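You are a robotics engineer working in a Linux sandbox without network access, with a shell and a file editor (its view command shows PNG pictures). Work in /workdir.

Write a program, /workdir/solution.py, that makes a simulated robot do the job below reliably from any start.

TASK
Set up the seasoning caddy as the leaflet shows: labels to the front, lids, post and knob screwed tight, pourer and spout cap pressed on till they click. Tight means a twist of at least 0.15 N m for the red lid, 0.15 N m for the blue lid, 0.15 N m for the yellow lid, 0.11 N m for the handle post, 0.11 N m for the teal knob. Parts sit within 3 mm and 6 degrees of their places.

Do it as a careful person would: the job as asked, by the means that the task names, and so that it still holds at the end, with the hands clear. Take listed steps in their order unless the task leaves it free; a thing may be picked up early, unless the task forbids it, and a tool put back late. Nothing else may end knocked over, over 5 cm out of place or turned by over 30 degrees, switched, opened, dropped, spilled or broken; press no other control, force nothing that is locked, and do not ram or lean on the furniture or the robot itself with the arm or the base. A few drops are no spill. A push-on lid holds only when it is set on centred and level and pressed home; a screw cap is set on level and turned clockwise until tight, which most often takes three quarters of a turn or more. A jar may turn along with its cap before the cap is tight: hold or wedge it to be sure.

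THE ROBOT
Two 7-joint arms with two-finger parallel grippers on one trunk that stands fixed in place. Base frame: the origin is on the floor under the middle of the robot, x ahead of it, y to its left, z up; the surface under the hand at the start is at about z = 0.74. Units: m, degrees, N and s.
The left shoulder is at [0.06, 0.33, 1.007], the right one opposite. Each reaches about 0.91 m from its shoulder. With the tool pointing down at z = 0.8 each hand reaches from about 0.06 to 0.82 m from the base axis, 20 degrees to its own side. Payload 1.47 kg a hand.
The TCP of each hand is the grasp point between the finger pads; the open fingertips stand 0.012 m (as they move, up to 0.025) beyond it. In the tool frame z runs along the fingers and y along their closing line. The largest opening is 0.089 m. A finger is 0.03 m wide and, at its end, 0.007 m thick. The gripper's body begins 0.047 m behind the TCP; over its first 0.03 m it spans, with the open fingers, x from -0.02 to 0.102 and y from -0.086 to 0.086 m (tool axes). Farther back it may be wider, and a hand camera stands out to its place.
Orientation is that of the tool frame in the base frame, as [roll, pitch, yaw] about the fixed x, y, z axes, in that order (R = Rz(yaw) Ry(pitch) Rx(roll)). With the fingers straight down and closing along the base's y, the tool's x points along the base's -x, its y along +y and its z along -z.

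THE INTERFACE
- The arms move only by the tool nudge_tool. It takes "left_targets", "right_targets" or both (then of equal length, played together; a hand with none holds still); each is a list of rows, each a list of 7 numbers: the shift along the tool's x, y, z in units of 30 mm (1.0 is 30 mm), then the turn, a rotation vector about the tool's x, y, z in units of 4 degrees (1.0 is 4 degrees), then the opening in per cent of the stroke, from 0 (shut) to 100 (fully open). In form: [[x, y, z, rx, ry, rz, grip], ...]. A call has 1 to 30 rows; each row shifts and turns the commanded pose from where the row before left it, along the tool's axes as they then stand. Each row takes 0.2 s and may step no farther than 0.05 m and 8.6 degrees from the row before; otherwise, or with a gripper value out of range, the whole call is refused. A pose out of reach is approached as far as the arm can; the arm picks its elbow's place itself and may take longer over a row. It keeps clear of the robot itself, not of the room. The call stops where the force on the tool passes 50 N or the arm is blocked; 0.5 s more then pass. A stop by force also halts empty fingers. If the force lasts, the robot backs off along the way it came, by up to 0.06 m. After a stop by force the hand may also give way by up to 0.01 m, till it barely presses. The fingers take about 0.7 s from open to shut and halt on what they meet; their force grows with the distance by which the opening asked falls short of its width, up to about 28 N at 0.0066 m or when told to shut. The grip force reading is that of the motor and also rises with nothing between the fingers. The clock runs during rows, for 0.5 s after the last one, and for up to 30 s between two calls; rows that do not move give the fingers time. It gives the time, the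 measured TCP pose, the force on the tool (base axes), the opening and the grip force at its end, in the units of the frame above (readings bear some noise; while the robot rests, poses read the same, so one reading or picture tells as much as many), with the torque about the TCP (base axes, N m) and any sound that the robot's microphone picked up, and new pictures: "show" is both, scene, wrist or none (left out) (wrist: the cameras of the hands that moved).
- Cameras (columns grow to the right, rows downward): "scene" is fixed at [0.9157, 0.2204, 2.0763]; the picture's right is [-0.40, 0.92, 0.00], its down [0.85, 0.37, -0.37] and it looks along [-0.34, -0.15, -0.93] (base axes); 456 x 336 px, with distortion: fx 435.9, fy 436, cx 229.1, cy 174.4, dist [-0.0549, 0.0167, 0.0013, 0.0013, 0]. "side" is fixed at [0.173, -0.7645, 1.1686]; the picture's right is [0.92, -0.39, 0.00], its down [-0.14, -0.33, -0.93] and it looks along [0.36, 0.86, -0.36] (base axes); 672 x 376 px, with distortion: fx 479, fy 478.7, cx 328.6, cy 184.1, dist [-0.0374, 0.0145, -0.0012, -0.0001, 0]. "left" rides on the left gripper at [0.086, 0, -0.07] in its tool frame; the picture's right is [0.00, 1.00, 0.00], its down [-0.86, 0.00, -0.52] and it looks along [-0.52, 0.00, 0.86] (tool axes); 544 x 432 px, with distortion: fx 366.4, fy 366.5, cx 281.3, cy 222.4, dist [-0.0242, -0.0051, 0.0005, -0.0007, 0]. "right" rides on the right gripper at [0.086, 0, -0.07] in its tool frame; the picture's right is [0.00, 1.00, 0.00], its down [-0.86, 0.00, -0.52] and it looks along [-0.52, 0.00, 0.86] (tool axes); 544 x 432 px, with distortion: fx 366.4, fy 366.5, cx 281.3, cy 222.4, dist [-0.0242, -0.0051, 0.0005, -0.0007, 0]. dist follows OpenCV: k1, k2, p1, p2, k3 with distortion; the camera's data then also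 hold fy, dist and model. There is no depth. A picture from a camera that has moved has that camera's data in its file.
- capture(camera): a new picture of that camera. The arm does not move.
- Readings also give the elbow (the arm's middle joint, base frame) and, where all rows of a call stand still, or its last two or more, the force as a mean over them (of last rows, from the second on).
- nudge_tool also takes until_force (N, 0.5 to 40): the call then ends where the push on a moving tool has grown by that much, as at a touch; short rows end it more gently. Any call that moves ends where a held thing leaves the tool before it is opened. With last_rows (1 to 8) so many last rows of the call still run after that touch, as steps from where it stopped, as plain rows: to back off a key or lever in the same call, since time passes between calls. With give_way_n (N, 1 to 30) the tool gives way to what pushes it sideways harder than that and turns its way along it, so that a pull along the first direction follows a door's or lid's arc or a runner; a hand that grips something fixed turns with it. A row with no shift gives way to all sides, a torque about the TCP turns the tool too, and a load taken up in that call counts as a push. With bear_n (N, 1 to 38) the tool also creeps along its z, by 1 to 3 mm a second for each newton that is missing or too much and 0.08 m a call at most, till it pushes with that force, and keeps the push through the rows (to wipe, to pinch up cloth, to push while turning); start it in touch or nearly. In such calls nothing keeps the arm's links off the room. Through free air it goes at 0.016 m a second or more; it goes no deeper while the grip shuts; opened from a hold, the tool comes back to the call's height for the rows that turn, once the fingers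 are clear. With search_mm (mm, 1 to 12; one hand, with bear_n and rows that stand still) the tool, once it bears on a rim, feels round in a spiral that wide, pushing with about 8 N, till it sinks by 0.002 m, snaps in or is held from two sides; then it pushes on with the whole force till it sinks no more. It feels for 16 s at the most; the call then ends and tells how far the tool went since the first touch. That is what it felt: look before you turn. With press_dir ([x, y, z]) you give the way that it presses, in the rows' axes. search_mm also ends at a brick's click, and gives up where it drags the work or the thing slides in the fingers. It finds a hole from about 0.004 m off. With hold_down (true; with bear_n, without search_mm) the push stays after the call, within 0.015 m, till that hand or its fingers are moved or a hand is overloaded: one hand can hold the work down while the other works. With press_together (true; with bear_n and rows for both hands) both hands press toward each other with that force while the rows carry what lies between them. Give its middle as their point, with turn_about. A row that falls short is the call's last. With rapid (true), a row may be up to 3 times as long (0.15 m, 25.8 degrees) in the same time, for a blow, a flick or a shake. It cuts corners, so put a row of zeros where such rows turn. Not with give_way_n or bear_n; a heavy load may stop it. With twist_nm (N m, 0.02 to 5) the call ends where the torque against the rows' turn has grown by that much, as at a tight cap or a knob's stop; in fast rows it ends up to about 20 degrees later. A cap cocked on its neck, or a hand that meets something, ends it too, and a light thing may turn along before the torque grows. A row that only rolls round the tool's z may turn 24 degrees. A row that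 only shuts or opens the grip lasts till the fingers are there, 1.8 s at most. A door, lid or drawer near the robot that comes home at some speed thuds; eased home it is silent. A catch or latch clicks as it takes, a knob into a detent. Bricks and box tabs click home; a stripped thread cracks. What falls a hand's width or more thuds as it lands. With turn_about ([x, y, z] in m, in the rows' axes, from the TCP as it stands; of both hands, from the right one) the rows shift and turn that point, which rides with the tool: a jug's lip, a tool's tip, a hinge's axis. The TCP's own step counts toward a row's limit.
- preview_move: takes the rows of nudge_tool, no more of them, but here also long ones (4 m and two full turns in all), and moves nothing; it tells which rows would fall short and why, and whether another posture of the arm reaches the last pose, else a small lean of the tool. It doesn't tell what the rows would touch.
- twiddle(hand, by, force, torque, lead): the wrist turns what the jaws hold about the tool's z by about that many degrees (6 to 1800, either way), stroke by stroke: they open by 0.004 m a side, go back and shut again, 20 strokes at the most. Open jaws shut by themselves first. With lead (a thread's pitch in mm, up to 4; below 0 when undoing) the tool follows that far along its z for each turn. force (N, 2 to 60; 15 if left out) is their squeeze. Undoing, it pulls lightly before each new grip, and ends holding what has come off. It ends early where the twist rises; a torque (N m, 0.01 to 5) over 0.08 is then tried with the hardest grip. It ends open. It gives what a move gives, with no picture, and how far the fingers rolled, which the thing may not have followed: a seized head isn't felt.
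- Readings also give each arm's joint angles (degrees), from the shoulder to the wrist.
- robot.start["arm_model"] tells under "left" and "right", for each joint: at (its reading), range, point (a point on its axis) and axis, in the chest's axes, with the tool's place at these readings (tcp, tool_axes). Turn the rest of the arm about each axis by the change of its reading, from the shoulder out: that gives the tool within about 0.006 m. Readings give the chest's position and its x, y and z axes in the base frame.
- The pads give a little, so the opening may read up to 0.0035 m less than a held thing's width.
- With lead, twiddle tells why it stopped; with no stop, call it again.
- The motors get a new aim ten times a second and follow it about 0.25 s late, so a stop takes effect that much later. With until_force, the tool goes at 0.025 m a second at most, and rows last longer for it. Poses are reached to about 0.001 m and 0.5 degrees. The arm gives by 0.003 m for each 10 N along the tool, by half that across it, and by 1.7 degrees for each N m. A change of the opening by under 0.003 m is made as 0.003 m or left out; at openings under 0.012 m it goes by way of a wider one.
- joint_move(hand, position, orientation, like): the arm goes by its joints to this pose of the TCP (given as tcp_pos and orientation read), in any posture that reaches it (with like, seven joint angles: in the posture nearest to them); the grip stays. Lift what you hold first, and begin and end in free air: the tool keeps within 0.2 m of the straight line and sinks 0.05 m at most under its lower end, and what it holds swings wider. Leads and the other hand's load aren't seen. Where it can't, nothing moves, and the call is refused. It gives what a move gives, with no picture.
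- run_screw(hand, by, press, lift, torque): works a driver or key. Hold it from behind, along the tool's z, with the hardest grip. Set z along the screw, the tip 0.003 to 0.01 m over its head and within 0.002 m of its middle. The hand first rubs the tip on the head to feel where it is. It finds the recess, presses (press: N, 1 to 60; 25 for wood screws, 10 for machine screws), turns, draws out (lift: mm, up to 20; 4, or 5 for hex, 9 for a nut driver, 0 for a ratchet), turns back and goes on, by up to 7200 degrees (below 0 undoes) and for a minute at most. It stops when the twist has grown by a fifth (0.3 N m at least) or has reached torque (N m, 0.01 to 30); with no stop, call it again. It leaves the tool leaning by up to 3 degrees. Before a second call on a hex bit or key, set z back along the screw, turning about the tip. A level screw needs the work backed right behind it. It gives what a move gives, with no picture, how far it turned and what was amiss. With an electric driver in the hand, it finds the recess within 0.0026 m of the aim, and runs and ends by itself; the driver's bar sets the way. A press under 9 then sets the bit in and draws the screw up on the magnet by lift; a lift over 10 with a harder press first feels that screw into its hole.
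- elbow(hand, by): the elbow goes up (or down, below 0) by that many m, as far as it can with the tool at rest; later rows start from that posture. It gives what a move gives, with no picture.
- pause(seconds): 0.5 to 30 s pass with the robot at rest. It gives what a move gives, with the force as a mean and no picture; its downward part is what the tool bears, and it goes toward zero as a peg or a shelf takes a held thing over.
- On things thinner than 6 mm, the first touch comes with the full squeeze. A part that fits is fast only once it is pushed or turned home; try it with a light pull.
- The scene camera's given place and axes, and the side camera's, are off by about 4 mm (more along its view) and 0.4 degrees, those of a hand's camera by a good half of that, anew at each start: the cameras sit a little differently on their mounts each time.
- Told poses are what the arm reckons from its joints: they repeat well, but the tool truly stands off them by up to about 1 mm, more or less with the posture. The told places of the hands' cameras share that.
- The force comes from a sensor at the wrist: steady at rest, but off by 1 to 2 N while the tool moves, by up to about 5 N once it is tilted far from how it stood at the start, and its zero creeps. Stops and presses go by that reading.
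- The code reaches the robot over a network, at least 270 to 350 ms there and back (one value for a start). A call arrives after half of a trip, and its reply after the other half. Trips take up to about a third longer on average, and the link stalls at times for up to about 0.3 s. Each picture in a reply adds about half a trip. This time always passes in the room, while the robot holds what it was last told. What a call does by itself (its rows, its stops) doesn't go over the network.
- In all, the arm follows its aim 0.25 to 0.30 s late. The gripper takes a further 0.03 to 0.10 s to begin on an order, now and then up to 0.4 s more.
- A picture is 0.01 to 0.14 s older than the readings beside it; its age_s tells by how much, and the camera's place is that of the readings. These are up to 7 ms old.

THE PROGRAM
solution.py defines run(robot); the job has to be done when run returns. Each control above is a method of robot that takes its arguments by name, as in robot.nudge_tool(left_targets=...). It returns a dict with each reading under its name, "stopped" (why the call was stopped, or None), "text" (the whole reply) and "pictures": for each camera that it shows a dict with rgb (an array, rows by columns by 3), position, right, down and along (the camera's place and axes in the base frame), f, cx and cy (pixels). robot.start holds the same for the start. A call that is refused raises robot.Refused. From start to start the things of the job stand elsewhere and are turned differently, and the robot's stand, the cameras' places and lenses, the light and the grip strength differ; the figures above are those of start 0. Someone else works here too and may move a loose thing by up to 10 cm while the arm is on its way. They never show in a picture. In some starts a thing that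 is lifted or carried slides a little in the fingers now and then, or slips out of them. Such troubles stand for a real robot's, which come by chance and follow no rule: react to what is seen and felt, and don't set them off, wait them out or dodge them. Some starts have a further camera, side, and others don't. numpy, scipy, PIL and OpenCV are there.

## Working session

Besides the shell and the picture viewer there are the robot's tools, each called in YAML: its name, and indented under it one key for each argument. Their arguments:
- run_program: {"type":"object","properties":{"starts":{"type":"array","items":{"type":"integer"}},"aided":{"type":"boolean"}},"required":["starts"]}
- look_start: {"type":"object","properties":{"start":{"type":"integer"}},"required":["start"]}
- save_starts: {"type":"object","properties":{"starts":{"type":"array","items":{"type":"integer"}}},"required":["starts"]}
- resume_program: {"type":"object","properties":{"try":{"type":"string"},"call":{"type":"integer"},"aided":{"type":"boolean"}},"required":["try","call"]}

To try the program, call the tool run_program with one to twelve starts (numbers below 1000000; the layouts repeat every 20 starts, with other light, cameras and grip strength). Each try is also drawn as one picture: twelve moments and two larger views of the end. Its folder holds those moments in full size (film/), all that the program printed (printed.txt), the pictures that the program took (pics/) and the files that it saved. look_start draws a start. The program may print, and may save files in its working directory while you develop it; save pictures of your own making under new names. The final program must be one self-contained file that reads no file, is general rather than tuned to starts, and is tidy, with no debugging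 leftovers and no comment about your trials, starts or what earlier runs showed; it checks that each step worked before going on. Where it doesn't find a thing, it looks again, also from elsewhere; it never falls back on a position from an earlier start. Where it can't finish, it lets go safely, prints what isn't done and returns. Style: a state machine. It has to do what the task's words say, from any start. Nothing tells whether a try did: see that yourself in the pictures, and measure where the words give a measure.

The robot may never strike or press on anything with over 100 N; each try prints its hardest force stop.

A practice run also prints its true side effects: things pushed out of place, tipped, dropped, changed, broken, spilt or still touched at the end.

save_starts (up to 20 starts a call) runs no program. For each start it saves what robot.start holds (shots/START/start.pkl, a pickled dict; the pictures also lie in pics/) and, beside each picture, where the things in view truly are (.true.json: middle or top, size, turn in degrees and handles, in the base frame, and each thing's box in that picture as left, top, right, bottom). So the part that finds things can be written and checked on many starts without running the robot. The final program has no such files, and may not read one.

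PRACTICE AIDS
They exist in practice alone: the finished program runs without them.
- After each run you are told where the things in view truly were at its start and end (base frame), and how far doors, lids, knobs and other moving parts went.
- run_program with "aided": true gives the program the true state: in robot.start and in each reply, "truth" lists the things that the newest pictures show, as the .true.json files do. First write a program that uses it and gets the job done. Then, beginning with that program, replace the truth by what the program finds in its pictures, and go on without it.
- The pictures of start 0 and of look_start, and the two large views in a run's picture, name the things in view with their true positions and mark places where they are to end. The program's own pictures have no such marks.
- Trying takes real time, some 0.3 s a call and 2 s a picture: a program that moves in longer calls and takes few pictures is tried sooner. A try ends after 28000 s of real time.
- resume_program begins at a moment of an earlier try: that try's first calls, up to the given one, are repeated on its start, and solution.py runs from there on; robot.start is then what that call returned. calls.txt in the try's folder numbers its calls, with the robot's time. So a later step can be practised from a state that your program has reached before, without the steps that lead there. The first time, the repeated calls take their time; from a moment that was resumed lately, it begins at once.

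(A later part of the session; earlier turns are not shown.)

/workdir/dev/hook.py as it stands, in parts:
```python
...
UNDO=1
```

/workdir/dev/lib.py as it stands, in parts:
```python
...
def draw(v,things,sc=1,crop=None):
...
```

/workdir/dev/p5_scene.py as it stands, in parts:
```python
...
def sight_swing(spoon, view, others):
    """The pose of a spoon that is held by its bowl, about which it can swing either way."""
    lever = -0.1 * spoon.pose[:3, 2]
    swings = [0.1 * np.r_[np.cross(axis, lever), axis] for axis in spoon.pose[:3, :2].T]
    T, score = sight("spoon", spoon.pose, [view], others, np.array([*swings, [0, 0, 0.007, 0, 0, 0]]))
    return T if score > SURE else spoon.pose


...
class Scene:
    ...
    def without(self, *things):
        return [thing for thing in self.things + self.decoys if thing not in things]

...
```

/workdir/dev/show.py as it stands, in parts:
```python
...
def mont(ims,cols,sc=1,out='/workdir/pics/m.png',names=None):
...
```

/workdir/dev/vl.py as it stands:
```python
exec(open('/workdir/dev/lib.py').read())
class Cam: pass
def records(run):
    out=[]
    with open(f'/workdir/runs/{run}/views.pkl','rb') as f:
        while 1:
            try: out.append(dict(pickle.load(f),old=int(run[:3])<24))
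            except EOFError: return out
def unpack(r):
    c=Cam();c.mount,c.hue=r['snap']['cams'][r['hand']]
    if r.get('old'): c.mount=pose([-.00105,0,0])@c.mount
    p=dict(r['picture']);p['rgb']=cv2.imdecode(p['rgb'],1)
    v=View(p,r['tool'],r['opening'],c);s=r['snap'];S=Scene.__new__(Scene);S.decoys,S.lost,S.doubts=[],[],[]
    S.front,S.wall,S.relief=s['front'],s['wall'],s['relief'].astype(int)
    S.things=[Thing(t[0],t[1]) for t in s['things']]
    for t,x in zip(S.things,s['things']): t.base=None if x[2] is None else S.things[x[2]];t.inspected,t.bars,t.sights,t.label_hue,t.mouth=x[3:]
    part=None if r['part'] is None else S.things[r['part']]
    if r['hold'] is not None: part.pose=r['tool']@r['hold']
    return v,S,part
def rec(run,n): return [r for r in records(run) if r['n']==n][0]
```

run_program:
  starts: [28,29,30,34,35,37,19,1,7,12,38,2]
  aided: true

```text
start 28: the program ran to its end; ended at 1632 s after 626 calls; force stops 0; side effects: none; picture: runs/026_start28/film.png
truly, at the start (base frame, m): bamboo caddy base middle [0.482, 0.093, 0.769], turned -98.0 degrees; garlic shaker middle [0.333, 0.46, 0.783], turned -110.0 degrees; sifter top middle [0.334, -0.023, 0.748], turned 90.0 degrees; salt shaker middle [0.515, 0.474, 0.783], turned 122.0 degrees; sifter top middle [0.517, -0.276, 0.748], turned -85.0 degrees; pepper shaker middle [0.375, 0.382, 0.783], turned 163.0 degrees; sifter top middle [0.464, -0.187, 0.748], turned 78.0 degrees; oyster sauce cruet middle [0.5, 0.323, 0.796], turned 18.0 degrees; teal spice spoon middle [0.324, -0.307, 0.802], turned -120.0 degrees; red lid middle [0.342, 0.11, 0.752], turned -66.0 degrees; blue lid middle [0.274, 0.017, 0.752], turned -81.0 degrees; yellow lid middle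 [0.352, 0.194, 0.752], turned -89.0 degrees; green pourer middle [0.355, -0.128, 0.759], turned -105.0 degrees; black spout cap middle [0.378, -0.208, 0.751], turned -126.0 degrees; handle post middle [0.54, -0.224, 0.811], turned -109.0 degrees; teal knob middle [0.296, -0.199, 0.757], turned -90.0 degrees
truly, at the end (base frame, m): bamboo caddy base middle [0.482, 0.093, 0.769], turned -98.0 degrees; garlic shaker middle [0.5, 0.217, 0.793], turned -100.0 degrees; sifter top middle [0.475, 0.039, 0.836], turned 50.0 degrees; salt shaker middle [0.49, 0.148, 0.793], turned -100.0 degrees; sifter top middle [0.5, 0.217, 0.836], turned -65.0 degrees; pepper shaker middle [0.475, 0.039, 0.793], turned -100.0 degrees; sifter top middle [0.491, 0.148, 0.836], turned 73.0 degrees; oyster sauce cruet middle [0.466, -0.031, 0.806], turned -98.0 degrees; teal spice spoon middle [0.266, -0.269, 0.762], turned 65.0 degrees; red lid middle [0.5, 0.217, 0.836], turned 120.0 degrees; blue lid middle [0.49, 0.148, 0.836], turned 136.0 degrees; yellow lid middle [0.475, 0.039, 0.836], turned 67.0 degrees; green pourer middle [0.466, -0.031, 0.869], turned -82.0 degrees; black spout cap middle [0.466, -0.031, 0.885], turned -133.0 degrees; handle post middle [0.502, 0.09, 0.841], turned -57.0 degrees; teal knob middle [0.502, 0.09, 0.917], turned -158.0 degrees
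Not done: spoon on the caddy.

start 29: the program ran to its end; ended at 1590 s after 600 calls; force stops 0; side effects: none; picture: runs/026_start29/film.png
truly, at the start (base frame, m): bamboo caddy base middle [0.483, 0.079, 0.769], turned -78.0 degrees; garlic shaker middle [0.257, 0.34, 0.783], turned -12.0 degrees; sifter top middle [0.245, 0.444, 0.748], turned -163.0 degrees; salt shaker middle [0.528, 0.48, 0.783], turned 68.0 degrees; sifter top middle [0.335, 0.058, 0.748], turned -83.0 degrees; pepper shaker middle [0.279, 0.258, 0.783], turned -141.0 degrees; sifter top middle [0.257, -0.199, 0.748], turned -169.0 degrees; oyster sauce cruet middle [0.357, 0.333, 0.796], turned 164.0 degrees; teal spice spoon middle [0.338, -0.278, 0.802], turned -75.0 degrees; red lid middle [0.274, -0.028, 0.752], turned -96.0 degrees; blue lid middle [0.264, 0.036, 0.752], turned -84.0 degrees; yellow lid middle [0.33, 0.18, 0.752], turned 161.0 degrees; green pourer middle [0.359, -0.05, 0.759], turned -112.0 degrees; black spout cap middle [0.294, -0.111, 0.749], turned 83.0 degrees; handle post middle [0.505, -0.191, 0.811], turned -72.0 degrees; teal knob middle [0.347, -0.168, 0.757], turned 30.0 degrees
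truly, at the end (base frame, m): bamboo caddy base middle [0.483, 0.079, 0.769], turned -78.0 degrees; garlic shaker middle [0.456, 0.201, 0.793], turned -80.0 degrees; sifter top middle [0.456, 0.2, 0.836], turned 111.0 degrees; salt shaker middle [0.471, 0.132, 0.793], turned -80.0 degrees; sifter top middle [0.471, 0.132, 0.836], turned -73.0 degrees; pepper shaker middle [0.494, 0.025, 0.793], turned -78.0 degrees; sifter top middle [0.493, 0.026, 0.836], turned -124.0 degrees; oyster sauce cruet middle [0.51, -0.044, 0.806], turned -78.0 degrees; teal spice spoon middle [0.274, -0.296, 0.764], turned -75.0 degrees; red lid middle [0.456, 0.201, 0.836], turned -84.0 degrees; blue lid middle [0.471, 0.132, 0.836], turned 153.0 degrees; yellow lid middle [0.494, 0.025, 0.836], turned -19.0 degrees; green pourer middle [0.51, -0.044, 0.869], turned -127.0 degrees; black spout cap middle [0.51, -0.044, 0.885], turned -48.0 degrees; handle post middle [0.502, 0.083, 0.841], turned -29.0 degrees; teal knob middle [0.502, 0.083, 0.917], turned -18.0 degrees
Trouble in 'approach': stopped in row 1 (left hand): the arm was blocked (forearm on something outside); the commanded pose is now the measured one
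Trouble in 'carry': stopped (left hand): the held thing left the tool; the commanded pose is now the measured one
Trouble in 'grasp': the fingers don't have the pourer by its width
Not done: spoon on the caddy.

start 30: the program ran to its end; ended at 1736 s after 670 calls; force stops 0; side effects: none; picture: runs/026_start30/film.png
truly, at the start (base frame, m): bamboo caddy base middle [0.465, 0.088, 0.769], turned 81.0 degrees; garlic shaker middle [0.585, 0.378, 0.783], turned -30.0 degrees; sifter top middle [0.475, 0.332, 0.748], turned 129.0 degrees; salt shaker middle [0.25, 0.233, 0.783], turned 56.0 degrees; sifter top middle [0.447, -0.161, 0.748], turned 137.0 degrees; pepper shaker middle [0.329, 0.223, 0.783], turned -82.0 degrees; sifter top middle [0.627, -0.18, 0.748], turned 100.0 degrees; oyster sauce cruet middle [0.293, 0.394, 0.796], turned -174.0 degrees; teal spice spoon middle [0.29, -0.299, 0.802], turned -111.0 degrees; red lid middle [0.266, -0.079, 0.752], turned -104.0 degrees; blue lid middle [0.292, 0.063, 0.752], turned 66.0 degrees; yellow lid middle [0.249, 0.157, 0.752], turned -162.0 degrees; green pourer middle [0.344, -0.071, 0.759], turned -118.0 degrees; black spout cap middle [0.284, -0.134, 0.751], turned -120.0 degrees; handle post middle [0.539, -0.158, 0.811], turned -61.0 degrees; teal knob middle [0.444, -0.247, 0.757], turned 147.0 degrees
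truly, at the end (base frame, m): bamboo caddy base middle [0.465, 0.088, 0.769], turned 82.0 degrees; garlic shaker middle [0.446, -0.036, 0.793], turned 79.0 degrees; sifter top middle [0.473, 0.142, 0.836], turned 126.0 degrees; salt shaker middle [0.457, 0.033, 0.793], turned 79.0 degrees; sifter top middle [0.446, -0.036, 0.836], turned 157.0 degrees; pepper shaker middle [0.473, 0.142, 0.793], turned 79.0 degrees; sifter top middle [0.457, 0.034, 0.836], turned 148.0 degrees; oyster sauce cruet middle [0.484, 0.211, 0.806], turned 82.0 degrees; teal spice spoon middle [0.549, 0.103, 0.765], turned -118.0 degrees; red lid middle [0.446, -0.036, 0.836], turned 51.0 degrees; blue lid middle [0.457, 0.033, 0.836], turned -108.0 degrees; yellow lid middle [0.473, 0.142, 0.836], turned -8.0 degrees; green pourer middle [0.484, 0.211, 0.869], turned -130.0 degrees; black spout cap middle [0.484, 0.211, 0.885], turned -126.0 degrees; handle post middle [0.445, 0.091, 0.841], turned -9.0 degrees; teal knob middle [0.445, 0.091, 0.917], turned -131.0 degrees
Trouble in 'check': the spoon isn't on the caddy
Trouble in 'plan': no way to take the spoon to its place
Trouble in 'plan': no way to take the spoon to its place
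Trouble in 'plan': no way to take the spoon to its place
Trouble in 'plan': no way to take the spoon to its place
Not done: spoon on the caddy.

start 34: the program ran to its end; ended at 1852 s after 681 calls; force stops 0; side effects: none; picture: runs/026_start34/film.png
truly, at the start (base frame, m): bamboo caddy base middle [0.491, 0.021, 0.769], turned -104.0 degrees; garlic shaker middle [0.275, 0.491, 0.783], turned 47.0 degrees; sifter top middle [0.434, 0.229, 0.748], turned 109.0 degrees; salt shaker middle [0.45, 0.356, 0.783], turned -20.0 degrees; sifter top middle [0.318, -0.017, 0.748], turned -149.0 degrees; pepper shaker middle [0.358, 0.286, 0.783], turned -104.0 degrees; sifter top middle [0.332, 0.132, 0.748], turned 48.0 degrees; oyster sauce cruet middle [0.27, 0.298, 0.796], turned -155.0 degrees; teal spice spoon middle [0.374, -0.307, 0.802], turned -73.0 degrees; red lid middle [0.343, 0.057, 0.752], turned 99.0 degrees; blue lid middle [0.248, 0.04, 0.752], turned -72.0 degrees; yellow lid middle [0.264, 0.206, 0.752], turned -79.0 degrees; green pourer middle [0.352, -0.09, 0.759], turned -94.0 degrees; black spout cap middle [0.244, -0.083, 0.749], turned 145.0 degrees; handle post middle [0.521, -0.23, 0.811], turned -91.0 degrees; teal knob middle [0.333, -0.156, 0.757], turned -91.0 degrees
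truly, at the end (base frame, m): bamboo caddy base middle [0.491, 0.02, 0.769], turned -104.0 degrees; garlic shaker middle [0.521, 0.142, 0.793], turned -106.0 degrees; sifter top middle [0.521, 0.142, 0.836], turned 125.0 degrees; salt shaker middle [0.504, 0.074, 0.793], turned -106.0 degrees; sifter top middle [0.478, -0.033, 0.836], turned 163.0 degrees; pepper shaker middle [0.478, -0.033, 0.793], turned -106.0 degrees; sifter top middle [0.504, 0.074, 0.836], turned 31.0 degrees; oyster sauce cruet middle [0.461, -0.1, 0.806], turned -104.0 degrees; teal spice spoon middle [0.413, 0.022, 0.765], turned 72.0 degrees; red lid middle [0.521, 0.142, 0.836], turned -47.0 degrees; blue lid middle [0.504, 0.074, 0.836], turned 79.0 degrees; yellow lid middle [0.478, -0.033, 0.836], turned 164.0 degrees; green pourer middle [0.461, -0.1, 0.869], turned -110.0 degrees; black spout cap middle [0.461, -0.1, 0.885], turned 15.0 degrees; handle post middle [0.51, 0.016, 0.841], turned -75.0 degrees; teal knob middle [0.51, 0.016, 0.917], turned -74.0 degrees
Trouble in 'check': the spoon isn't on the caddy
Trouble in 'plan': no way to take the spoon to its place
Trouble in 'plan': no way to take the spoon to its place
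Trouble in 'plan': no way to take the spoon to its place
Trouble in 'plan': no way to take the spoon to its place
Trouble in 'plan': no way to take the spoon to its place
Trouble in 'plan': no way to take the spoon to its place
Trouble in 'plan': no way to take the spoon to its place
Not done: spoon on the caddy.

start 35: the program ran to its end; ended at 1878 s after 677 calls; force stops 0; side effects: none; picture: runs/026_start35/film.png
truly, at the start (base frame, m): bamboo caddy base middle [0.535, 0.051, 0.769], turned -94.0 degrees; garlic shaker middle [0.565, 0.309, 0.783], turned -168.0 degrees; sifter top middle [0.416, 0.429, 0.748], turned 125.0 degrees; salt shaker middle [0.409, 0.264, 0.783], turned 160.0 degrees; sifter top middle [0.51, -0.177, 0.748], turned 169.0 degrees; pepper shaker middle [0.482, 0.326, 0.783], turned 91.0 degrees; sifter top middle [0.327, 0.138, 0.748], turned 116.0 degrees; oyster sauce cruet middle [0.588, 0.417, 0.796], turned 21.0 degrees; teal spice spoon middle [0.465, -0.341, 0.802], turned -72.0 degrees; red lid middle [0.331, -0.094, 0.752], turned -158.0 degrees; blue lid middle [0.405, 0.105, 0.752], turned -174.0 degrees; yellow lid middle [0.323, 0.028, 0.752], turned -92.0 degrees; green pourer middle [0.401, -0.109, 0.759], turned 60.0 degrees; black spout cap middle [0.334, -0.03, 0.751], turned -127.0 degrees; handle post middle [0.507, -0.245, 0.811], turned -114.0 degrees; teal knob middle [0.31, -0.225, 0.757], turned -101.0 degrees
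truly, at the end (base frame, m): bamboo caddy base middle [0.535, 0.051, 0.769], turned -94.0 degrees; garlic shaker middle [0.543, 0.176, 0.793], turned -95.0 degrees; sifter top middle [0.542, 0.177, 0.836], turned 150.0 degrees; salt shaker middle [0.538, 0.106, 0.793], turned -95.0 degrees; sifter top middle [0.531, -0.004, 0.836], turned 157.0 degrees; pepper shaker middle [0.531, -0.003, 0.793], turned -95.0 degrees; sifter top middle [0.538, 0.106, 0.836], turned 79.0 degrees; oyster sauce cruet middle [0.527, -0.073, 0.806], turned -94.0 degrees; teal spice spoon middle [0.496, 0.014, 0.774], turned 131.0 degrees; red lid middle [0.543, 0.176, 0.836], turned 4.0 degrees; blue lid middle [0.538, 0.106, 0.836], turned 50.0 degrees; yellow lid middle [0.531, -0.003, 0.836], turned 70.0 degrees; green pourer middle [0.527, -0.073, 0.869], turned 86.0 degrees; black spout cap middle [0.527, -0.073, 0.885], turned -162.0 degrees; handle post middle [0.555, 0.05, 0.841], turned -57.0 degrees; teal knob middle [0.555, 0.05, 0.917], turned 17.0 degrees
Trouble in 'check': the spoon isn't on the caddy
Trouble in 'plan': no way to take the spoon to its place
Trouble in 'plan': no way to take the spoon to its place
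Trouble in 'plan': no way to take the spoon to its place
Trouble in 'plan': no way to take the spoon to its place
Trouble in 'plan': no way to take the spoon to its place
Trouble in 'plan': no way to take the spoon to its place
Trouble in 'plan': no way to take the spoon to its place
Not done: spoon on the caddy.

start 37: the program ran to its end; ended at 1879 s after 706 calls; force stops 0; side effects: none; picture: runs/026_start37/film.png
truly, at the start (base frame, m): bamboo caddy base middle [0.647, 0.008, 0.769], turned -80.0 degrees; garlic shaker middle [0.452, 0.193, 0.783], turned -31.0 degrees; sifter top middle [0.413, -0.191, 0.748], turned 60.0 degrees; salt shaker middle [0.407, 0.454, 0.783], turned -28.0 degrees; sifter top middle [0.504, 0.096, 0.748], turned 80.0 degrees; pepper shaker middle [0.428, 0.359, 0.783], turned -134.0 degrees; sifter top middle [0.628, -0.351, 0.748], turned 13.0 degrees; oyster sauce cruet middle [0.58, 0.255, 0.796], turned 30.0 degrees; teal spice spoon middle [0.44, -0.364, 0.802], turned -128.0 degrees; red lid middle [0.509, -0.018, 0.752], turned -57.0 degrees; blue lid middle [0.43, -0.008, 0.752], turned -108.0 degrees; yellow lid middle [0.438, 0.096, 0.752], turned -86.0 degrees; green pourer middle [0.516, -0.129, 0.759], turned -108.0 degrees; black spout cap middle [0.459, -0.096, 0.749], turned 107.0 degrees; handle post middle [0.564, -0.195, 0.811], turned -116.0 degrees; teal knob middle [0.48, -0.269, 0.757], turned -118.0 degrees
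truly, at the end (base frame, m): bamboo caddy base middle [0.647, 0.008, 0.769], turned -80.0 degrees; garlic shaker middle [0.626, 0.131, 0.793], turned -82.0 degrees; sifter top middle [0.657, -0.046, 0.836], turned 68.0 degrees; salt shaker middle [0.638, 0.062, 0.793], turned -82.0 degrees; sifter top middle [0.626, 0.131, 0.836], turned 86.0 degrees; pepper shaker middle [0.657, -0.046, 0.793], turned -82.0 degrees; sifter top middle [0.638, 0.062, 0.836], turned 23.0 degrees; oyster sauce cruet middle [0.669, -0.115, 0.806], turned -79.0 degrees; teal spice spoon middle [0.565, 0.022, 0.764], turned 87.0 degrees; red lid middle [0.626, 0.131, 0.836], turned 129.0 degrees; blue lid middle [0.638, 0.062, 0.836], turned 97.0 degrees; yellow lid middle [0.657, -0.046, 0.836], turned 89.0 degrees; green pourer middle [0.669, -0.115, 0.869], turned -68.0 degrees; black spout cap middle [0.669, -0.115, 0.885], turned -80.0 degrees; handle post middle [0.667, 0.012, 0.841], turned -47.0 degrees; teal knob middle [0.667, 0.012, 0.917], turned -108.0 degrees
Trouble in 'grasp': stopped in row 6 (left hand): the held thing left the tool; the commanded pose is now the measured one
Trouble in 'check': the spoon isn't on the caddy
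Trouble in 'plan': no way to take the spoon to its place
Trouble in 'plan': no way to take the spoon to its place
Trouble in 'plan': no way to take the spoon to its place
Trouble in 'plan': no way to take the spoon to its place
Trouble in 'plan': no way to take the spoon to its place
Trouble in 'plan': no way to take the spoon to its place
Trouble in 'plan': no way to take the spoon to its place
Not done: spoon on the caddy.

start 19: the program ran to its end; ended at 1304 s after 606 calls; force stops 0; side effects: none; picture: runs/026_start19/film.png
truly, at the start (base frame, m): bamboo caddy base middle [0.495, 0.085, 0.769], turned 89.0 degrees; garlic shaker middle [0.292, 0.269, 0.783], turned 85.0 degrees; sifter top middle [0.357, 0.207, 0.748], turned -151.0 degrees; salt shaker middle [0.231, 0.342, 0.783], turned -58.0 degrees; sifter top middle [0.33, 0.36, 0.748], turned 76.0 degrees; pepper shaker middle [0.529, 0.337, 0.783], turned -84.0 degrees; sifter top middle [0.375, -0.011, 0.748], turned 1.0 degrees; oyster sauce cruet middle [0.406, 0.31, 0.796], turned -58.0 degrees; teal spice spoon middle [0.39, -0.295, 0.802], turned -67.0 degrees; red lid middle [0.277, 0.051, 0.752], turned -79.0 degrees; blue lid middle [0.3, 0.122, 0.752], turned -91.0 degrees; yellow lid middle [0.282, 0.203, 0.752], turned -87.0 degrees; green pourer middle [0.37, -0.074, 0.759], turned -68.0 degrees; black spout cap middle [0.33, 0.041, 0.751], turned -115.0 degrees; handle post middle [0.43, -0.184, 0.811], turned -58.0 degrees; teal knob middle [0.269, -0.11, 0.757], turned -85.0 degrees
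truly, at the end (base frame, m): bamboo caddy base middle [0.495, 0.085, 0.769], turned 89.0 degrees; garlic shaker middle [0.493, -0.04, 0.793], turned 87.0 degrees; sifter top middle [0.496, 0.14, 0.836], turned -154.0 degrees; salt shaker middle [0.494, 0.03, 0.793], turned 87.0 degrees; sifter top middle [0.494, 0.03, 0.836], turned -17.0 degrees; pepper shaker middle [0.496, 0.14, 0.793], turned 87.0 degrees; sifter top middle [0.493, -0.04, 0.836], turned -32.0 degrees; oyster sauce cruet middle [0.498, 0.21, 0.806], turned 89.0 degrees; teal spice spoon middle [0.39, -0.295, 0.802], turned -67.0 degrees; red lid middle [0.493, -0.04, 0.836], turned 24.0 degrees; blue lid middle [0.494, 0.03, 0.836], turned 31.0 degrees; yellow lid middle [0.496, 0.14, 0.836], turned 17.0 degrees; green pourer middle [0.498, 0.21, 0.869], turned -39.0 degrees; black spout cap middle [0.565, 0.192, 0.749], turned -38.0 degrees; handle post middle [0.43, -0.184, 0.811], turned -58.0 degrees; teal knob middle [0.269, -0.11, 0.757], turned -85.0 degrees
Trouble in 'grasp': stopped in row 6 (left hand): the held thing left the tool; the commanded pose is now the measured one
Trouble in 'press': the fingertips don't meet the cap
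Trouble in 'press': the fingertips don't meet the cap
Trouble in 'press': the fingertips don't meet the cap
Trouble in 'press': the fingertips don't meet the cap
Trouble in 'press': the fingertips don't meet the cap
Trouble in 'press': the fingertips don't meet the cap
Trouble in 'press': the fingertips don't meet the cap
Trouble in 'press': the fingertips don't meet the cap
Trouble in 'press': the fingertips don't meet the cap
Not done: cap on the pourer, post on the caddy, knob on the post, spoon on the caddy.

start 1: the program ran to its end; ended at 1536 s after 574 calls; force stops 0; side effects: none; picture: runs/026_start1/film.png
truly, at the start (base frame, m): bamboo caddy base middle [0.498, 0.049, 0.769], turned 93.0 degrees; garlic shaker middle [0.307, 0.164, 0.783], turned 80.0 degrees; sifter top middle [0.647, 0.263, 0.748], turned -164.0 degrees; salt shaker middle [0.413, 0.351, 0.783], turned -154.0 degrees; sifter top middle [0.608, 0.128, 0.748], turned 142.0 degrees; pepper shaker middle [0.388, 0.152, 0.783], turned -106.0 degrees; sifter top middle [0.3, -0.237, 0.748], turned 111.0 degrees; oyster sauce cruet middle [0.328, 0.359, 0.796], turned 159.0 degrees; teal spice spoon middle [0.319, -0.316, 0.802], turned -71.0 degrees; red lid middle [0.462, -0.207, 0.752], turned 5.0 degrees; blue lid middle [0.333, 0.005, 0.752], turned -66.0 degrees; yellow lid middle [0.344, 0.079, 0.752], turned -73.0 degrees; green pourer middle [0.409, -0.146, 0.759], turned -94.0 degrees; black spout cap middle [0.403, -0.1, 0.751], turned -104.0 degrees; handle post middle [0.603, -0.223, 0.811], turned -73.0 degrees; teal knob middle [0.365, -0.226, 0.757], turned -113.0 degrees
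truly, at the end (base frame, m): bamboo caddy base middle [0.498, 0.049, 0.769], turned 93.0 degrees; garlic shaker middle [0.505, -0.076, 0.793], turned 95.0 degrees; sifter top middle [0.501, -0.006, 0.836], turned 125.0 degrees; salt shaker middle [0.501, -0.006, 0.793], turned 91.0 degrees; sifter top middle [0.495, 0.104, 0.836], turned 139.0 degrees; pepper shaker middle [0.495, 0.104, 0.793], turned 91.0 degrees; sifter top middle [0.505, -0.075, 0.836], turned 145.0 degrees; oyster sauce cruet middle [0.492, 0.173, 0.806], turned 4.0 degrees; teal spice spoon middle [0.531, 0.05, 0.827], turned 93.0 degrees; red lid middle [0.505, -0.076, 0.836], turned -176.0 degrees; blue lid middle [0.501, -0.006, 0.836], turned 41.0 degrees; yellow lid middle [0.495, 0.104, 0.836], turned 95.0 degrees; green pourer middle [0.492, 0.173, 0.869], turned -92.0 degrees; black spout cap middle [0.492, 0.173, 0.885], turned -70.0 degrees; handle post middle [0.478, 0.048, 0.841], turned -67.0 degrees; teal knob middle [0.478, 0.048, 0.917], turned -134.0 degrees
The caddy is set up.
UNDO red lid [-0.01 -0.01 -0.01  0.   -0.02 -0.04 -0.2  -0.35 -0.27 -0.23 -0.19 -0.16 -0.1  -0.1 ]
undo trouble no hand gets over the blue lid
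undo trouble no hand gets over the yellow lid
UNDO knob [-0.17 -0.21 -0.21 -0.19 -0.21 -0.18 -0.17 -0.2  -0.17 -0.2  -0.18 -0.18 -0.19 -0.18]

start 7: the program ran to its end; ended at 2204 s after 796 calls; force stops 0; side effects: none; picture: runs/026_start7/film.png
truly, at the start (base frame, m): bamboo caddy base middle [0.595, -0.013, 0.769], turned -100.0 degrees; garlic shaker middle [0.348, 0.385, 0.783], turned 156.0 degrees; sifter top middle [0.467, 0.075, 0.748], turned -13.0 degrees; salt shaker middle [0.438, 0.436, 0.783], turned -166.0 degrees; sifter top middle [0.339, -0.2, 0.748], turned -30.0 degrees; pepper shaker middle [0.399, 0.244, 0.783], turned -179.0 degrees; sifter top middle [0.357, -0.384, 0.748], turned 59.0 degrees; oyster sauce cruet middle [0.512, 0.246, 0.796], turned 89.0 degrees; teal spice spoon middle [0.365, -0.299, 0.802], turned -77.0 degrees; red lid middle [0.372, -0.061, 0.752], turned -124.0 degrees; blue lid middle [0.397, 0.044, 0.752], turned -91.0 degrees; yellow lid middle [0.368, 0.153, 0.752], turned -80.0 degrees; green pourer middle [0.435, -0.146, 0.759], turned -96.0 degrees; black spout cap middle [0.437, -0.05, 0.751], turned -116.0 degrees; handle post middle [0.573, -0.241, 0.811], turned -101.0 degrees; teal knob middle [0.461, -0.26, 0.757], turned -70.0 degrees
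truly, at the end (base frame, m): bamboo caddy base middle [0.595, -0.012, 0.769], turned -100.0 degrees; garlic shaker middle [0.616, 0.111, 0.793], turned -102.0 degrees; sifter top middle [0.604, 0.042, 0.836], turned -21.0 degrees; salt shaker middle [0.604, 0.042, 0.793], turned -102.0 degrees; sifter top middle [0.585, -0.066, 0.836], turned 18.0 degrees; pepper shaker middle [0.585, -0.066, 0.793], turned -102.0 degrees; sifter top middle [0.616, 0.111, 0.836], turned 17.0 degrees; oyster sauce cruet middle [0.574, -0.135, 0.806], turned -100.0 degrees; teal spice spoon middle [0.518, 0.023, 0.748], turned -8.0 degrees; red lid middle [0.616, 0.111, 0.836], turned 63.0 degrees; blue lid middle [0.604, 0.042, 0.836], turned 95.0 degrees; yellow lid middle [0.585, -0.066, 0.836], turned 105.0 degrees; green pourer middle [0.574, -0.135, 0.869], turned -75.0 degrees; black spout cap middle [0.574, -0.135, 0.885], turned 14.0 degrees; handle post middle [0.614, -0.015, 0.841], turned -51.0 degrees; teal knob middle [0.614, -0.015, 0.917], turned -121.0 degrees
Trouble in 'grasp': stopped in row 9 (left hand): the held thing left the tool; the commanded pose is now the measured one
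Trouble in 'carry': stopped in row 6 (right hand): the held thing left the tool; the commanded pose is now the measured one
Trouble in 'check': the spoon isn't on the caddy
Trouble in 'plan': no way to take the spoon to its place
Trouble in 'plan': no way to take the spoon to its place
Trouble in 'plan': no way to take the spoon to its place
Trouble in 'plan': no way to take the spoon to its place
Trouble in 'plan': no way to take the spoon to its place
Trouble in 'plan': no way to take the spoon to its place
Trouble in 'plan': no way to take the spoon to its place
Not done: spoon on the caddy.

start 12: the program ran to its end; ended at 1831 s after 657 calls; force stops 0; side effects: none; picture: runs/026_start12/film.png
truly, at the start (base frame, m): bamboo caddy base middle [0.52, 0.032, 0.769], turned -82.0 degrees; garlic shaker middle [0.441, 0.509, 0.783], turned -111.0 degrees; sifter top middle [0.327, 0.494, 0.748], turned 82.0 degrees; salt shaker middle [0.391, 0.381, 0.783], turned 20.0 degrees; sifter top middle [0.277, -0.219, 0.748], turned 178.0 degrees; pepper shaker middle [0.567, 0.317, 0.783], turned -160.0 degrees; sifter top middle [0.468, 0.3, 0.748], turned 75.0 degrees; oyster sauce cruet middle [0.496, 0.43, 0.796], turned 101.0 degrees; teal spice spoon middle [0.412, -0.276, 0.802], turned -85.0 degrees; red lid middle [0.402, -0.012, 0.752], turned -98.0 degrees; blue lid middle [0.305, 0.027, 0.752], turned 61.0 degrees; yellow lid middle [0.379, 0.122, 0.752], turned -92.0 degrees; green pourer middle [0.389, -0.079, 0.759], turned -75.0 degrees; black spout cap middle [0.338, -0.12, 0.749], turned -72.0 degrees; handle post middle [0.581, -0.22, 0.811], turned -99.0 degrees; teal knob middle [0.375, -0.18, 0.757], turned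 -71.0 degrees
truly, at the end (base frame, m): bamboo caddy base middle [0.52, 0.033, 0.769], turned -82.0 degrees; garlic shaker middle [0.502, 0.156, 0.793], turned -84.0 degrees; sifter top middle [0.512, 0.087, 0.836], turned 89.0 degrees; salt shaker middle [0.512, 0.087, 0.793], turned -84.0 degrees; sifter top middle [0.528, -0.021, 0.836], turned 153.0 degrees; pepper shaker middle [0.528, -0.022, 0.793], turned -84.0 degrees; sifter top middle [0.502, 0.156, 0.836], turned 51.0 degrees; oyster sauce cruet middle [0.539, -0.092, 0.806], turned -82.0 degrees; teal spice spoon middle [0.451, -0.021, 0.765], turned 98.0 degrees; red lid middle [0.502, 0.156, 0.836], turned 75.0 degrees; blue lid middle [0.512, 0.087, 0.836], turned -157.0 degrees; yellow lid middle [0.528, -0.022, 0.836], turned 50.0 degrees; green pourer middle [0.539, -0.092, 0.869], turned -98.0 degrees; black spout cap middle [0.539, -0.092, 0.885], turned -50.0 degrees; handle post middle [0.54, 0.035, 0.841], turned -91.0 degrees; teal knob middle [0.54, 0.035, 0.917], turned -2.0 degrees
Trouble in 'feel_in': the spoon doesn't go into the caddy
Trouble in 'check': the spoon isn't on the caddy
Trouble in 'plan': no way to take the spoon to its place
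Trouble in 'plan': no way to take the spoon to its place
Trouble in 'plan': no way to take the spoon to its place
Trouble in 'plan': no way to take the spoon to its place
Trouble in 'plan': no way to take the spoon to its place
Not done: spoon on the caddy.

start 38: the program ran to its end; ended at 2409 s after 1028 calls; force stops 0; side effects: none; picture: runs/026_start38/film.png
truly, at the start (base frame, m): bamboo caddy base middle [0.586, 0.172, 0.769], turned -71.0 degrees; garlic shaker middle [0.427, 0.31, 0.783], turned 74.0 degrees; sifter top middle [0.459, -0.23, 0.748], turned 67.0 degrees; salt shaker middle [0.438, 0.494, 0.783], turned -3.0 degrees; sifter top middle [0.44, 0.079, 0.748], turned 52.0 degrees; pepper shaker middle [0.476, 0.417, 0.783], turned 177.0 degrees; sifter top middle [0.537, -0.167, 0.748], turned -27.0 degrees; oyster sauce cruet middle [0.68, 0.441, 0.796], turned 52.0 degrees; teal spice spoon middle [0.363, -0.25, 0.802], turned -98.0 degrees; red lid middle [0.343, 0.026, 0.752], turned -77.0 degrees; blue lid middle [0.377, 0.136, 0.752], turned -93.0 degrees; yellow lid middle [0.385, 0.21, 0.752], turned 151.0 degrees; green pourer middle [0.452, -0.048, 0.759], turned 12.0 degrees; black spout cap middle [0.39, -0.1, 0.749], turned 178.0 degrees; handle post middle [0.613, -0.063, 0.811], turned -91.0 degrees; teal knob middle [0.533, -0.046, 0.757], turned 154.0 degrees
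truly, at the end (base frame, m): bamboo caddy base middle [0.585, 0.173, 0.769], turned -71.0 degrees; garlic shaker middle [0.546, 0.291, 0.793], turned -74.0 degrees; sifter top middle [0.568, 0.225, 0.836], turned 141.0 degrees; salt shaker middle [0.568, 0.225, 0.793], turned -74.0 degrees; sifter top middle [0.603, 0.12, 0.836], turned 39.0 degrees; pepper shaker middle [0.603, 0.12, 0.793], turned -74.0 degrees; sifter top middle [0.545, 0.291, 0.836], turned 3.0 degrees; oyster sauce cruet middle [0.626, 0.054, 0.806], turned -71.0 degrees; teal spice spoon middle [0.562, 0.179, 0.777], turned 70.0 degrees; red lid middle [0.546, 0.291, 0.836], turned 165.0 degrees; blue lid middle [0.568, 0.225, 0.836], turned 89.0 degrees; yellow lid middle [0.603, 0.12, 0.836], turned -56.0 degrees; green pourer middle [0.626, 0.054, 0.869], turned 30.0 degrees; black spout cap middle [0.626, 0.054, 0.885], turned 78.0 degrees; handle post middle [0.604, 0.179, 0.841], turned -103.0 degrees; teal knob middle [0.604, 0.179, 0.917], turned 173.0 degrees
Trouble in 'carry': stopped (left hand): the held thing left the tool; the commanded pose is now the measured one
Trouble in 'check': the spoon isn't on the caddy
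Not done: spoon on the caddy.

start 2: the program ran to its end; ended at 1653 s after 623 calls; force stops 0; side effects: none; picture: runs/026_start2/film.png
truly, at the start (base frame, m): bamboo caddy base middle [0.656, -0.044, 0.769], turned -91.0 degrees; garlic shaker middle [0.616, 0.2, 0.783], turned -138.0 degrees; sifter top middle [0.554, -0.01, 0.748], turned 88.0 degrees; salt shaker middle [0.518, 0.298, 0.783], turned -62.0 degrees; sifter top middle [0.352, -0.038, 0.748], turned -75.0 degrees; pepper shaker middle [0.445, 0.385, 0.783], turned 156.0 degrees; sifter top middle [0.542, 0.121, 0.748], turned 5.0 degrees; oyster sauce cruet middle [0.735, 0.331, 0.796], turned 48.0 degrees; teal spice spoon middle [0.481, -0.313, 0.802], turned -95.0 degrees; red lid middle [0.412, -0.04, 0.752], turned -90.0 degrees; blue lid middle [0.486, 0.005, 0.752], turned -118.0 degrees; yellow lid middle [0.466, 0.125, 0.752], turned -65.0 degrees; green pourer middle [0.517, -0.151, 0.759], turned 160.0 degrees; black spout cap middle [0.548, -0.069, 0.749], turned 10.0 degrees; handle post middle [0.626, -0.277, 0.811], turned -75.0 degrees; teal knob middle [0.45, -0.23, 0.757], turned -79.0 degrees
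truly, at the end (base frame, m): bamboo caddy base middle [0.656, -0.043, 0.769], turned -91.0 degrees; garlic shaker middle [0.659, 0.081, 0.793], turned -93.0 degrees; sifter top middle [0.657, 0.012, 0.836], turned 111.0 degrees; salt shaker middle [0.657, 0.012, 0.793], turned -93.0 degrees; sifter top middle [0.655, -0.098, 0.836], turned -139.0 degrees; pepper shaker middle [0.655, -0.098, 0.793], turned -93.0 degrees; sifter top middle [0.658, 0.082, 0.836], turned 26.0 degrees; oyster sauce cruet middle [0.655, -0.168, 0.806], turned -91.0 degrees; teal spice spoon middle [0.561, -0.008, 0.745], turned 37.0 degrees; red lid middle [0.659, 0.081, 0.836], turned 40.0 degrees; blue lid middle [0.657, 0.011, 0.836], turned 48.0 degrees; yellow lid middle [0.655, -0.099, 0.836], turned 69.0 degrees; green pourer middle [0.655, -0.168, 0.869], turned 131.0 degrees; black spout cap middle [0.655, -0.168, 0.885], turned -70.0 degrees; handle post middle [0.676, -0.044, 0.841], turned -76.0 degrees; teal knob middle [0.676, -0.044, 0.917], turned 40.0 degrees
Trouble in 'check': the spoon isn't on the caddy
Trouble in 'plan': no way to take the spoon to its place
Trouble in 'plan': no way to take the spoon to its place
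Trouble in 'plan': no way to take the spoon to its place
Not done: spoon on the caddy.
```

```bash
cd /workdir
for s in 28 34 2; do echo == $s; grep -n "inspect spoon" runs/026_start$s/log.txt | head -1; awk '/inspect spoon/{f=1} f' runs/026_start$s/log.txt | grep -v "^.* choose" | head -16 | cut -c1-150; done
cat > /tmp/a.py <<'E'
exec(open('/workdir/dev/vl.py').read())
ims=[];names=[]
for s in (28,34,2,1):
    R=records('026_start%d'%s);k=0
    for i,r in enumerate(R[:-1]):
        if r['part'] is not None and r['snap']['things'][r['part']][0]=='spoon' and r['hold'] is not None and k<2:
            k+=1;v,S,p=unpack(r)
            a=draw(v,[p],1.5)[60:560,300:540];p.pose=sight_swing(p,v,S.without(p));b=draw(v,[p],3)[120:1120,600:1080]
            ims.append(cv2.resize(b,None,fx=.7,fy=.7));names.append('%d %d'%(s,r['n']))
mont(ims,4,names=names,sc=.9)
E
python3 /tmp/a.py
```

```text
== 28
397: 543   1468 inspect spoon left
 543   1468 inspect spoon left
 551   1483 plan spoon left
 551   1483 approach spoon right tilt 0 yaw 150 q [   2.  -39.    3.  160.    2.   59. -147.]
 555   1491     refit spoon 0.58 shown 0.21 moved [0.6 0.3] err [ 0.3  1.3 -0.2] tilt 0.0/0.0 dyaw 0.4
 557   1494     refit spoon 0.54 shown 0.25 moved [-0.5 -0.5] err [-0.2  0.8 -0.2] tilt 0.0/0.0 dyaw 0.4
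 557   1494     refit spoon 0.54 shown 0.25 moved [ 0. -0.] err [-0.2  0.8 -0.2] tilt 0.0/0.0 dyaw 0.4
 559   1500     nudge_tool {'until_force': 4.0}  [] z 0.8599 op 0.0455 F [-0.  0.  0.] Mz 0.01
 559   1500 grasp spoon right
 563   1506     hold off 1.6 x 0.7 z 114.9 err [-0.3  1.  -0. ] tilt 0.9/0.0 dyaw 0.4
 563   1506 carry spoon right
 566   1516     MISS [0.5 1.7 0.7]
 567   1517 seat spoon right tilt 1 yaw 172 q [  46.   22.    3.   93.   -1.   65. -123.]
 568   1518     hold off 9.4 x 9.8 z 112.7 err [-5.4  1.5  2.2] tilt 5.1/1.0 dyaw 0.1
 568   1518     refit caddy 0.65 shown 0.75 moved [0.1 1.9] err [ 0.4  1.9 -0.3] tilt 0.0/0.0 dyaw 0.4
 568   1518 carry spoon right
 570   1524     joint_move {}  ['miss 9'] z 0.9939 op 0.0275 F [-0.  0.  0.] Mz 0.01
== 34
410: 519   1386 inspect spoon right
 519   1386 inspect spoon right
 524   1398 plan spoon right
 524   1398 approach spoon right tilt 10 yaw -163 q [-12. -37.  14. 160.  16.  47. 154.]
 528   1410     refit caddy 0.75 shown 0.20 moved [ 0.4 -1.2] err [ 1.  -0.2 -0.3] tilt 0.0/0.0 dyaw 0.0
 528   1410     refit spoon 0.57 shown 0.23 moved [0.1 0.5] err [ 0.1 -0.6 -0.2] tilt 0.0/0.0 dyaw 0.0
 530   1414     refit spoon 0.53 shown 0.28 moved [-0.3 -0. ] err [-0.2 -0.6 -0.2] tilt 0.0/0.0 dyaw 0.0
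 530   1414     refit spoon 0.54 shown 0.28 moved [0.1 0. ] err [-0.1 -0.6 -0.2] tilt 0.0/0.0 dyaw 0.0
 532   1418     nudge_tool {'until_force': 4.0}  [] z 0.8616 op 0.0460 F [-1. -1.  0.] Mz -0.01
 532   1418 grasp spoon right
 536   1424     hold off 6.7 x 24.1 z 114.2 err [-2.9 -1.2 -0.5] tilt 3.8/0.0 dyaw 0.0
 536   1424 carry spoon right
 538   1434     joint_move {}  ['miss 8'] z 1.0246 op 0.0276 F [-1. -1.  0.] Mz 0.01
 539   1437 seat spoon right tilt 14 yaw 166 q [  42.    9.    5.  113.  -16.   53. -111.]
 540   1438     hold off 10.9 x 34.6 z 111.2 err [-6.8  2.8 -0.8] tilt 6.1/4.0 dyaw 7.3
 540   1438     refit caddy 0.62 shown 0.72 moved [-0.5  0.5] err [ 0.6  0.3 -0.3] tilt 0.0/0.0 dyaw 0.2
 540   1438 carry spoon right
== 2
370: 498   1356 inspect spoon right
 498   1356 inspect spoon right
 503   1365 plan spoon right
 503   1365 approach spoon right tilt 10 yaw 175 q [  63.  -23.  -58.  141.  -30.   46. -150.]
 507   1374     refit caddy 0.75 shown 0.25 moved [-0.3 -0.7] err [-0.5 -0.7 -0.3] tilt 0.0/0.0 dyaw -0.1
 507   1374     refit spoon 0.60 shown 0.24 moved [-0.5 -0.2] err [-1.8 -0.1 -0.2] tilt 0.0/0.0 dyaw 0.5
 509   1378     refit caddy 0.80 shown 0.15 moved [ 0.9 -0.3] err [ 0.5 -1.1 -0.3] tilt 0.0/0.0 dyaw -0.5
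 509   1378     refit spoon 0.55 shown 0.29 moved [-0.2 -0.1] err [-2.  -0.2 -0.2] tilt 0.0/0.0 dyaw 0.5
 509   1378     refit spoon 0.54 shown 0.29 moved [ 0.2 -0. ] err [-1.9 -0.2 -0.2] tilt 0.0/0.0 dyaw 0.5
 511   1383     nudge_tool {'until_force': 4.0}  [] z 0.8614 op 0.0456 F [-0.  1.  1.] Mz -0.05
 511   1383 grasp spoon right
 515   1389     hold off 0.8 x 16.8 z 115.2 err [-1.6  0.2 -0.2] tilt 0.4/0.0 dyaw -0.5
 515   1389 carry spoon right
 517   1393     joint_move {}  ['miss 11'] z 0.9442 op 0.0277 F [-1.  1.  0.] Mz -0.05
 518   1396 seat spoon right tilt 10 yaw 179 q [  30.   25.   -1.   90.   -5.   56. -148.]
 519   1397     hold off 9.1 x 25.7 z 113.8 err [-5.8  0.3  0.1] tilt 5.0/1.0 dyaw -0.6
 519   1397     refit caddy 0.60 shown 0.73 moved [-0.8  0.9] err [-0.4 -0.1 -0.3] tilt 0.0/0.0 dyaw 0.1
```

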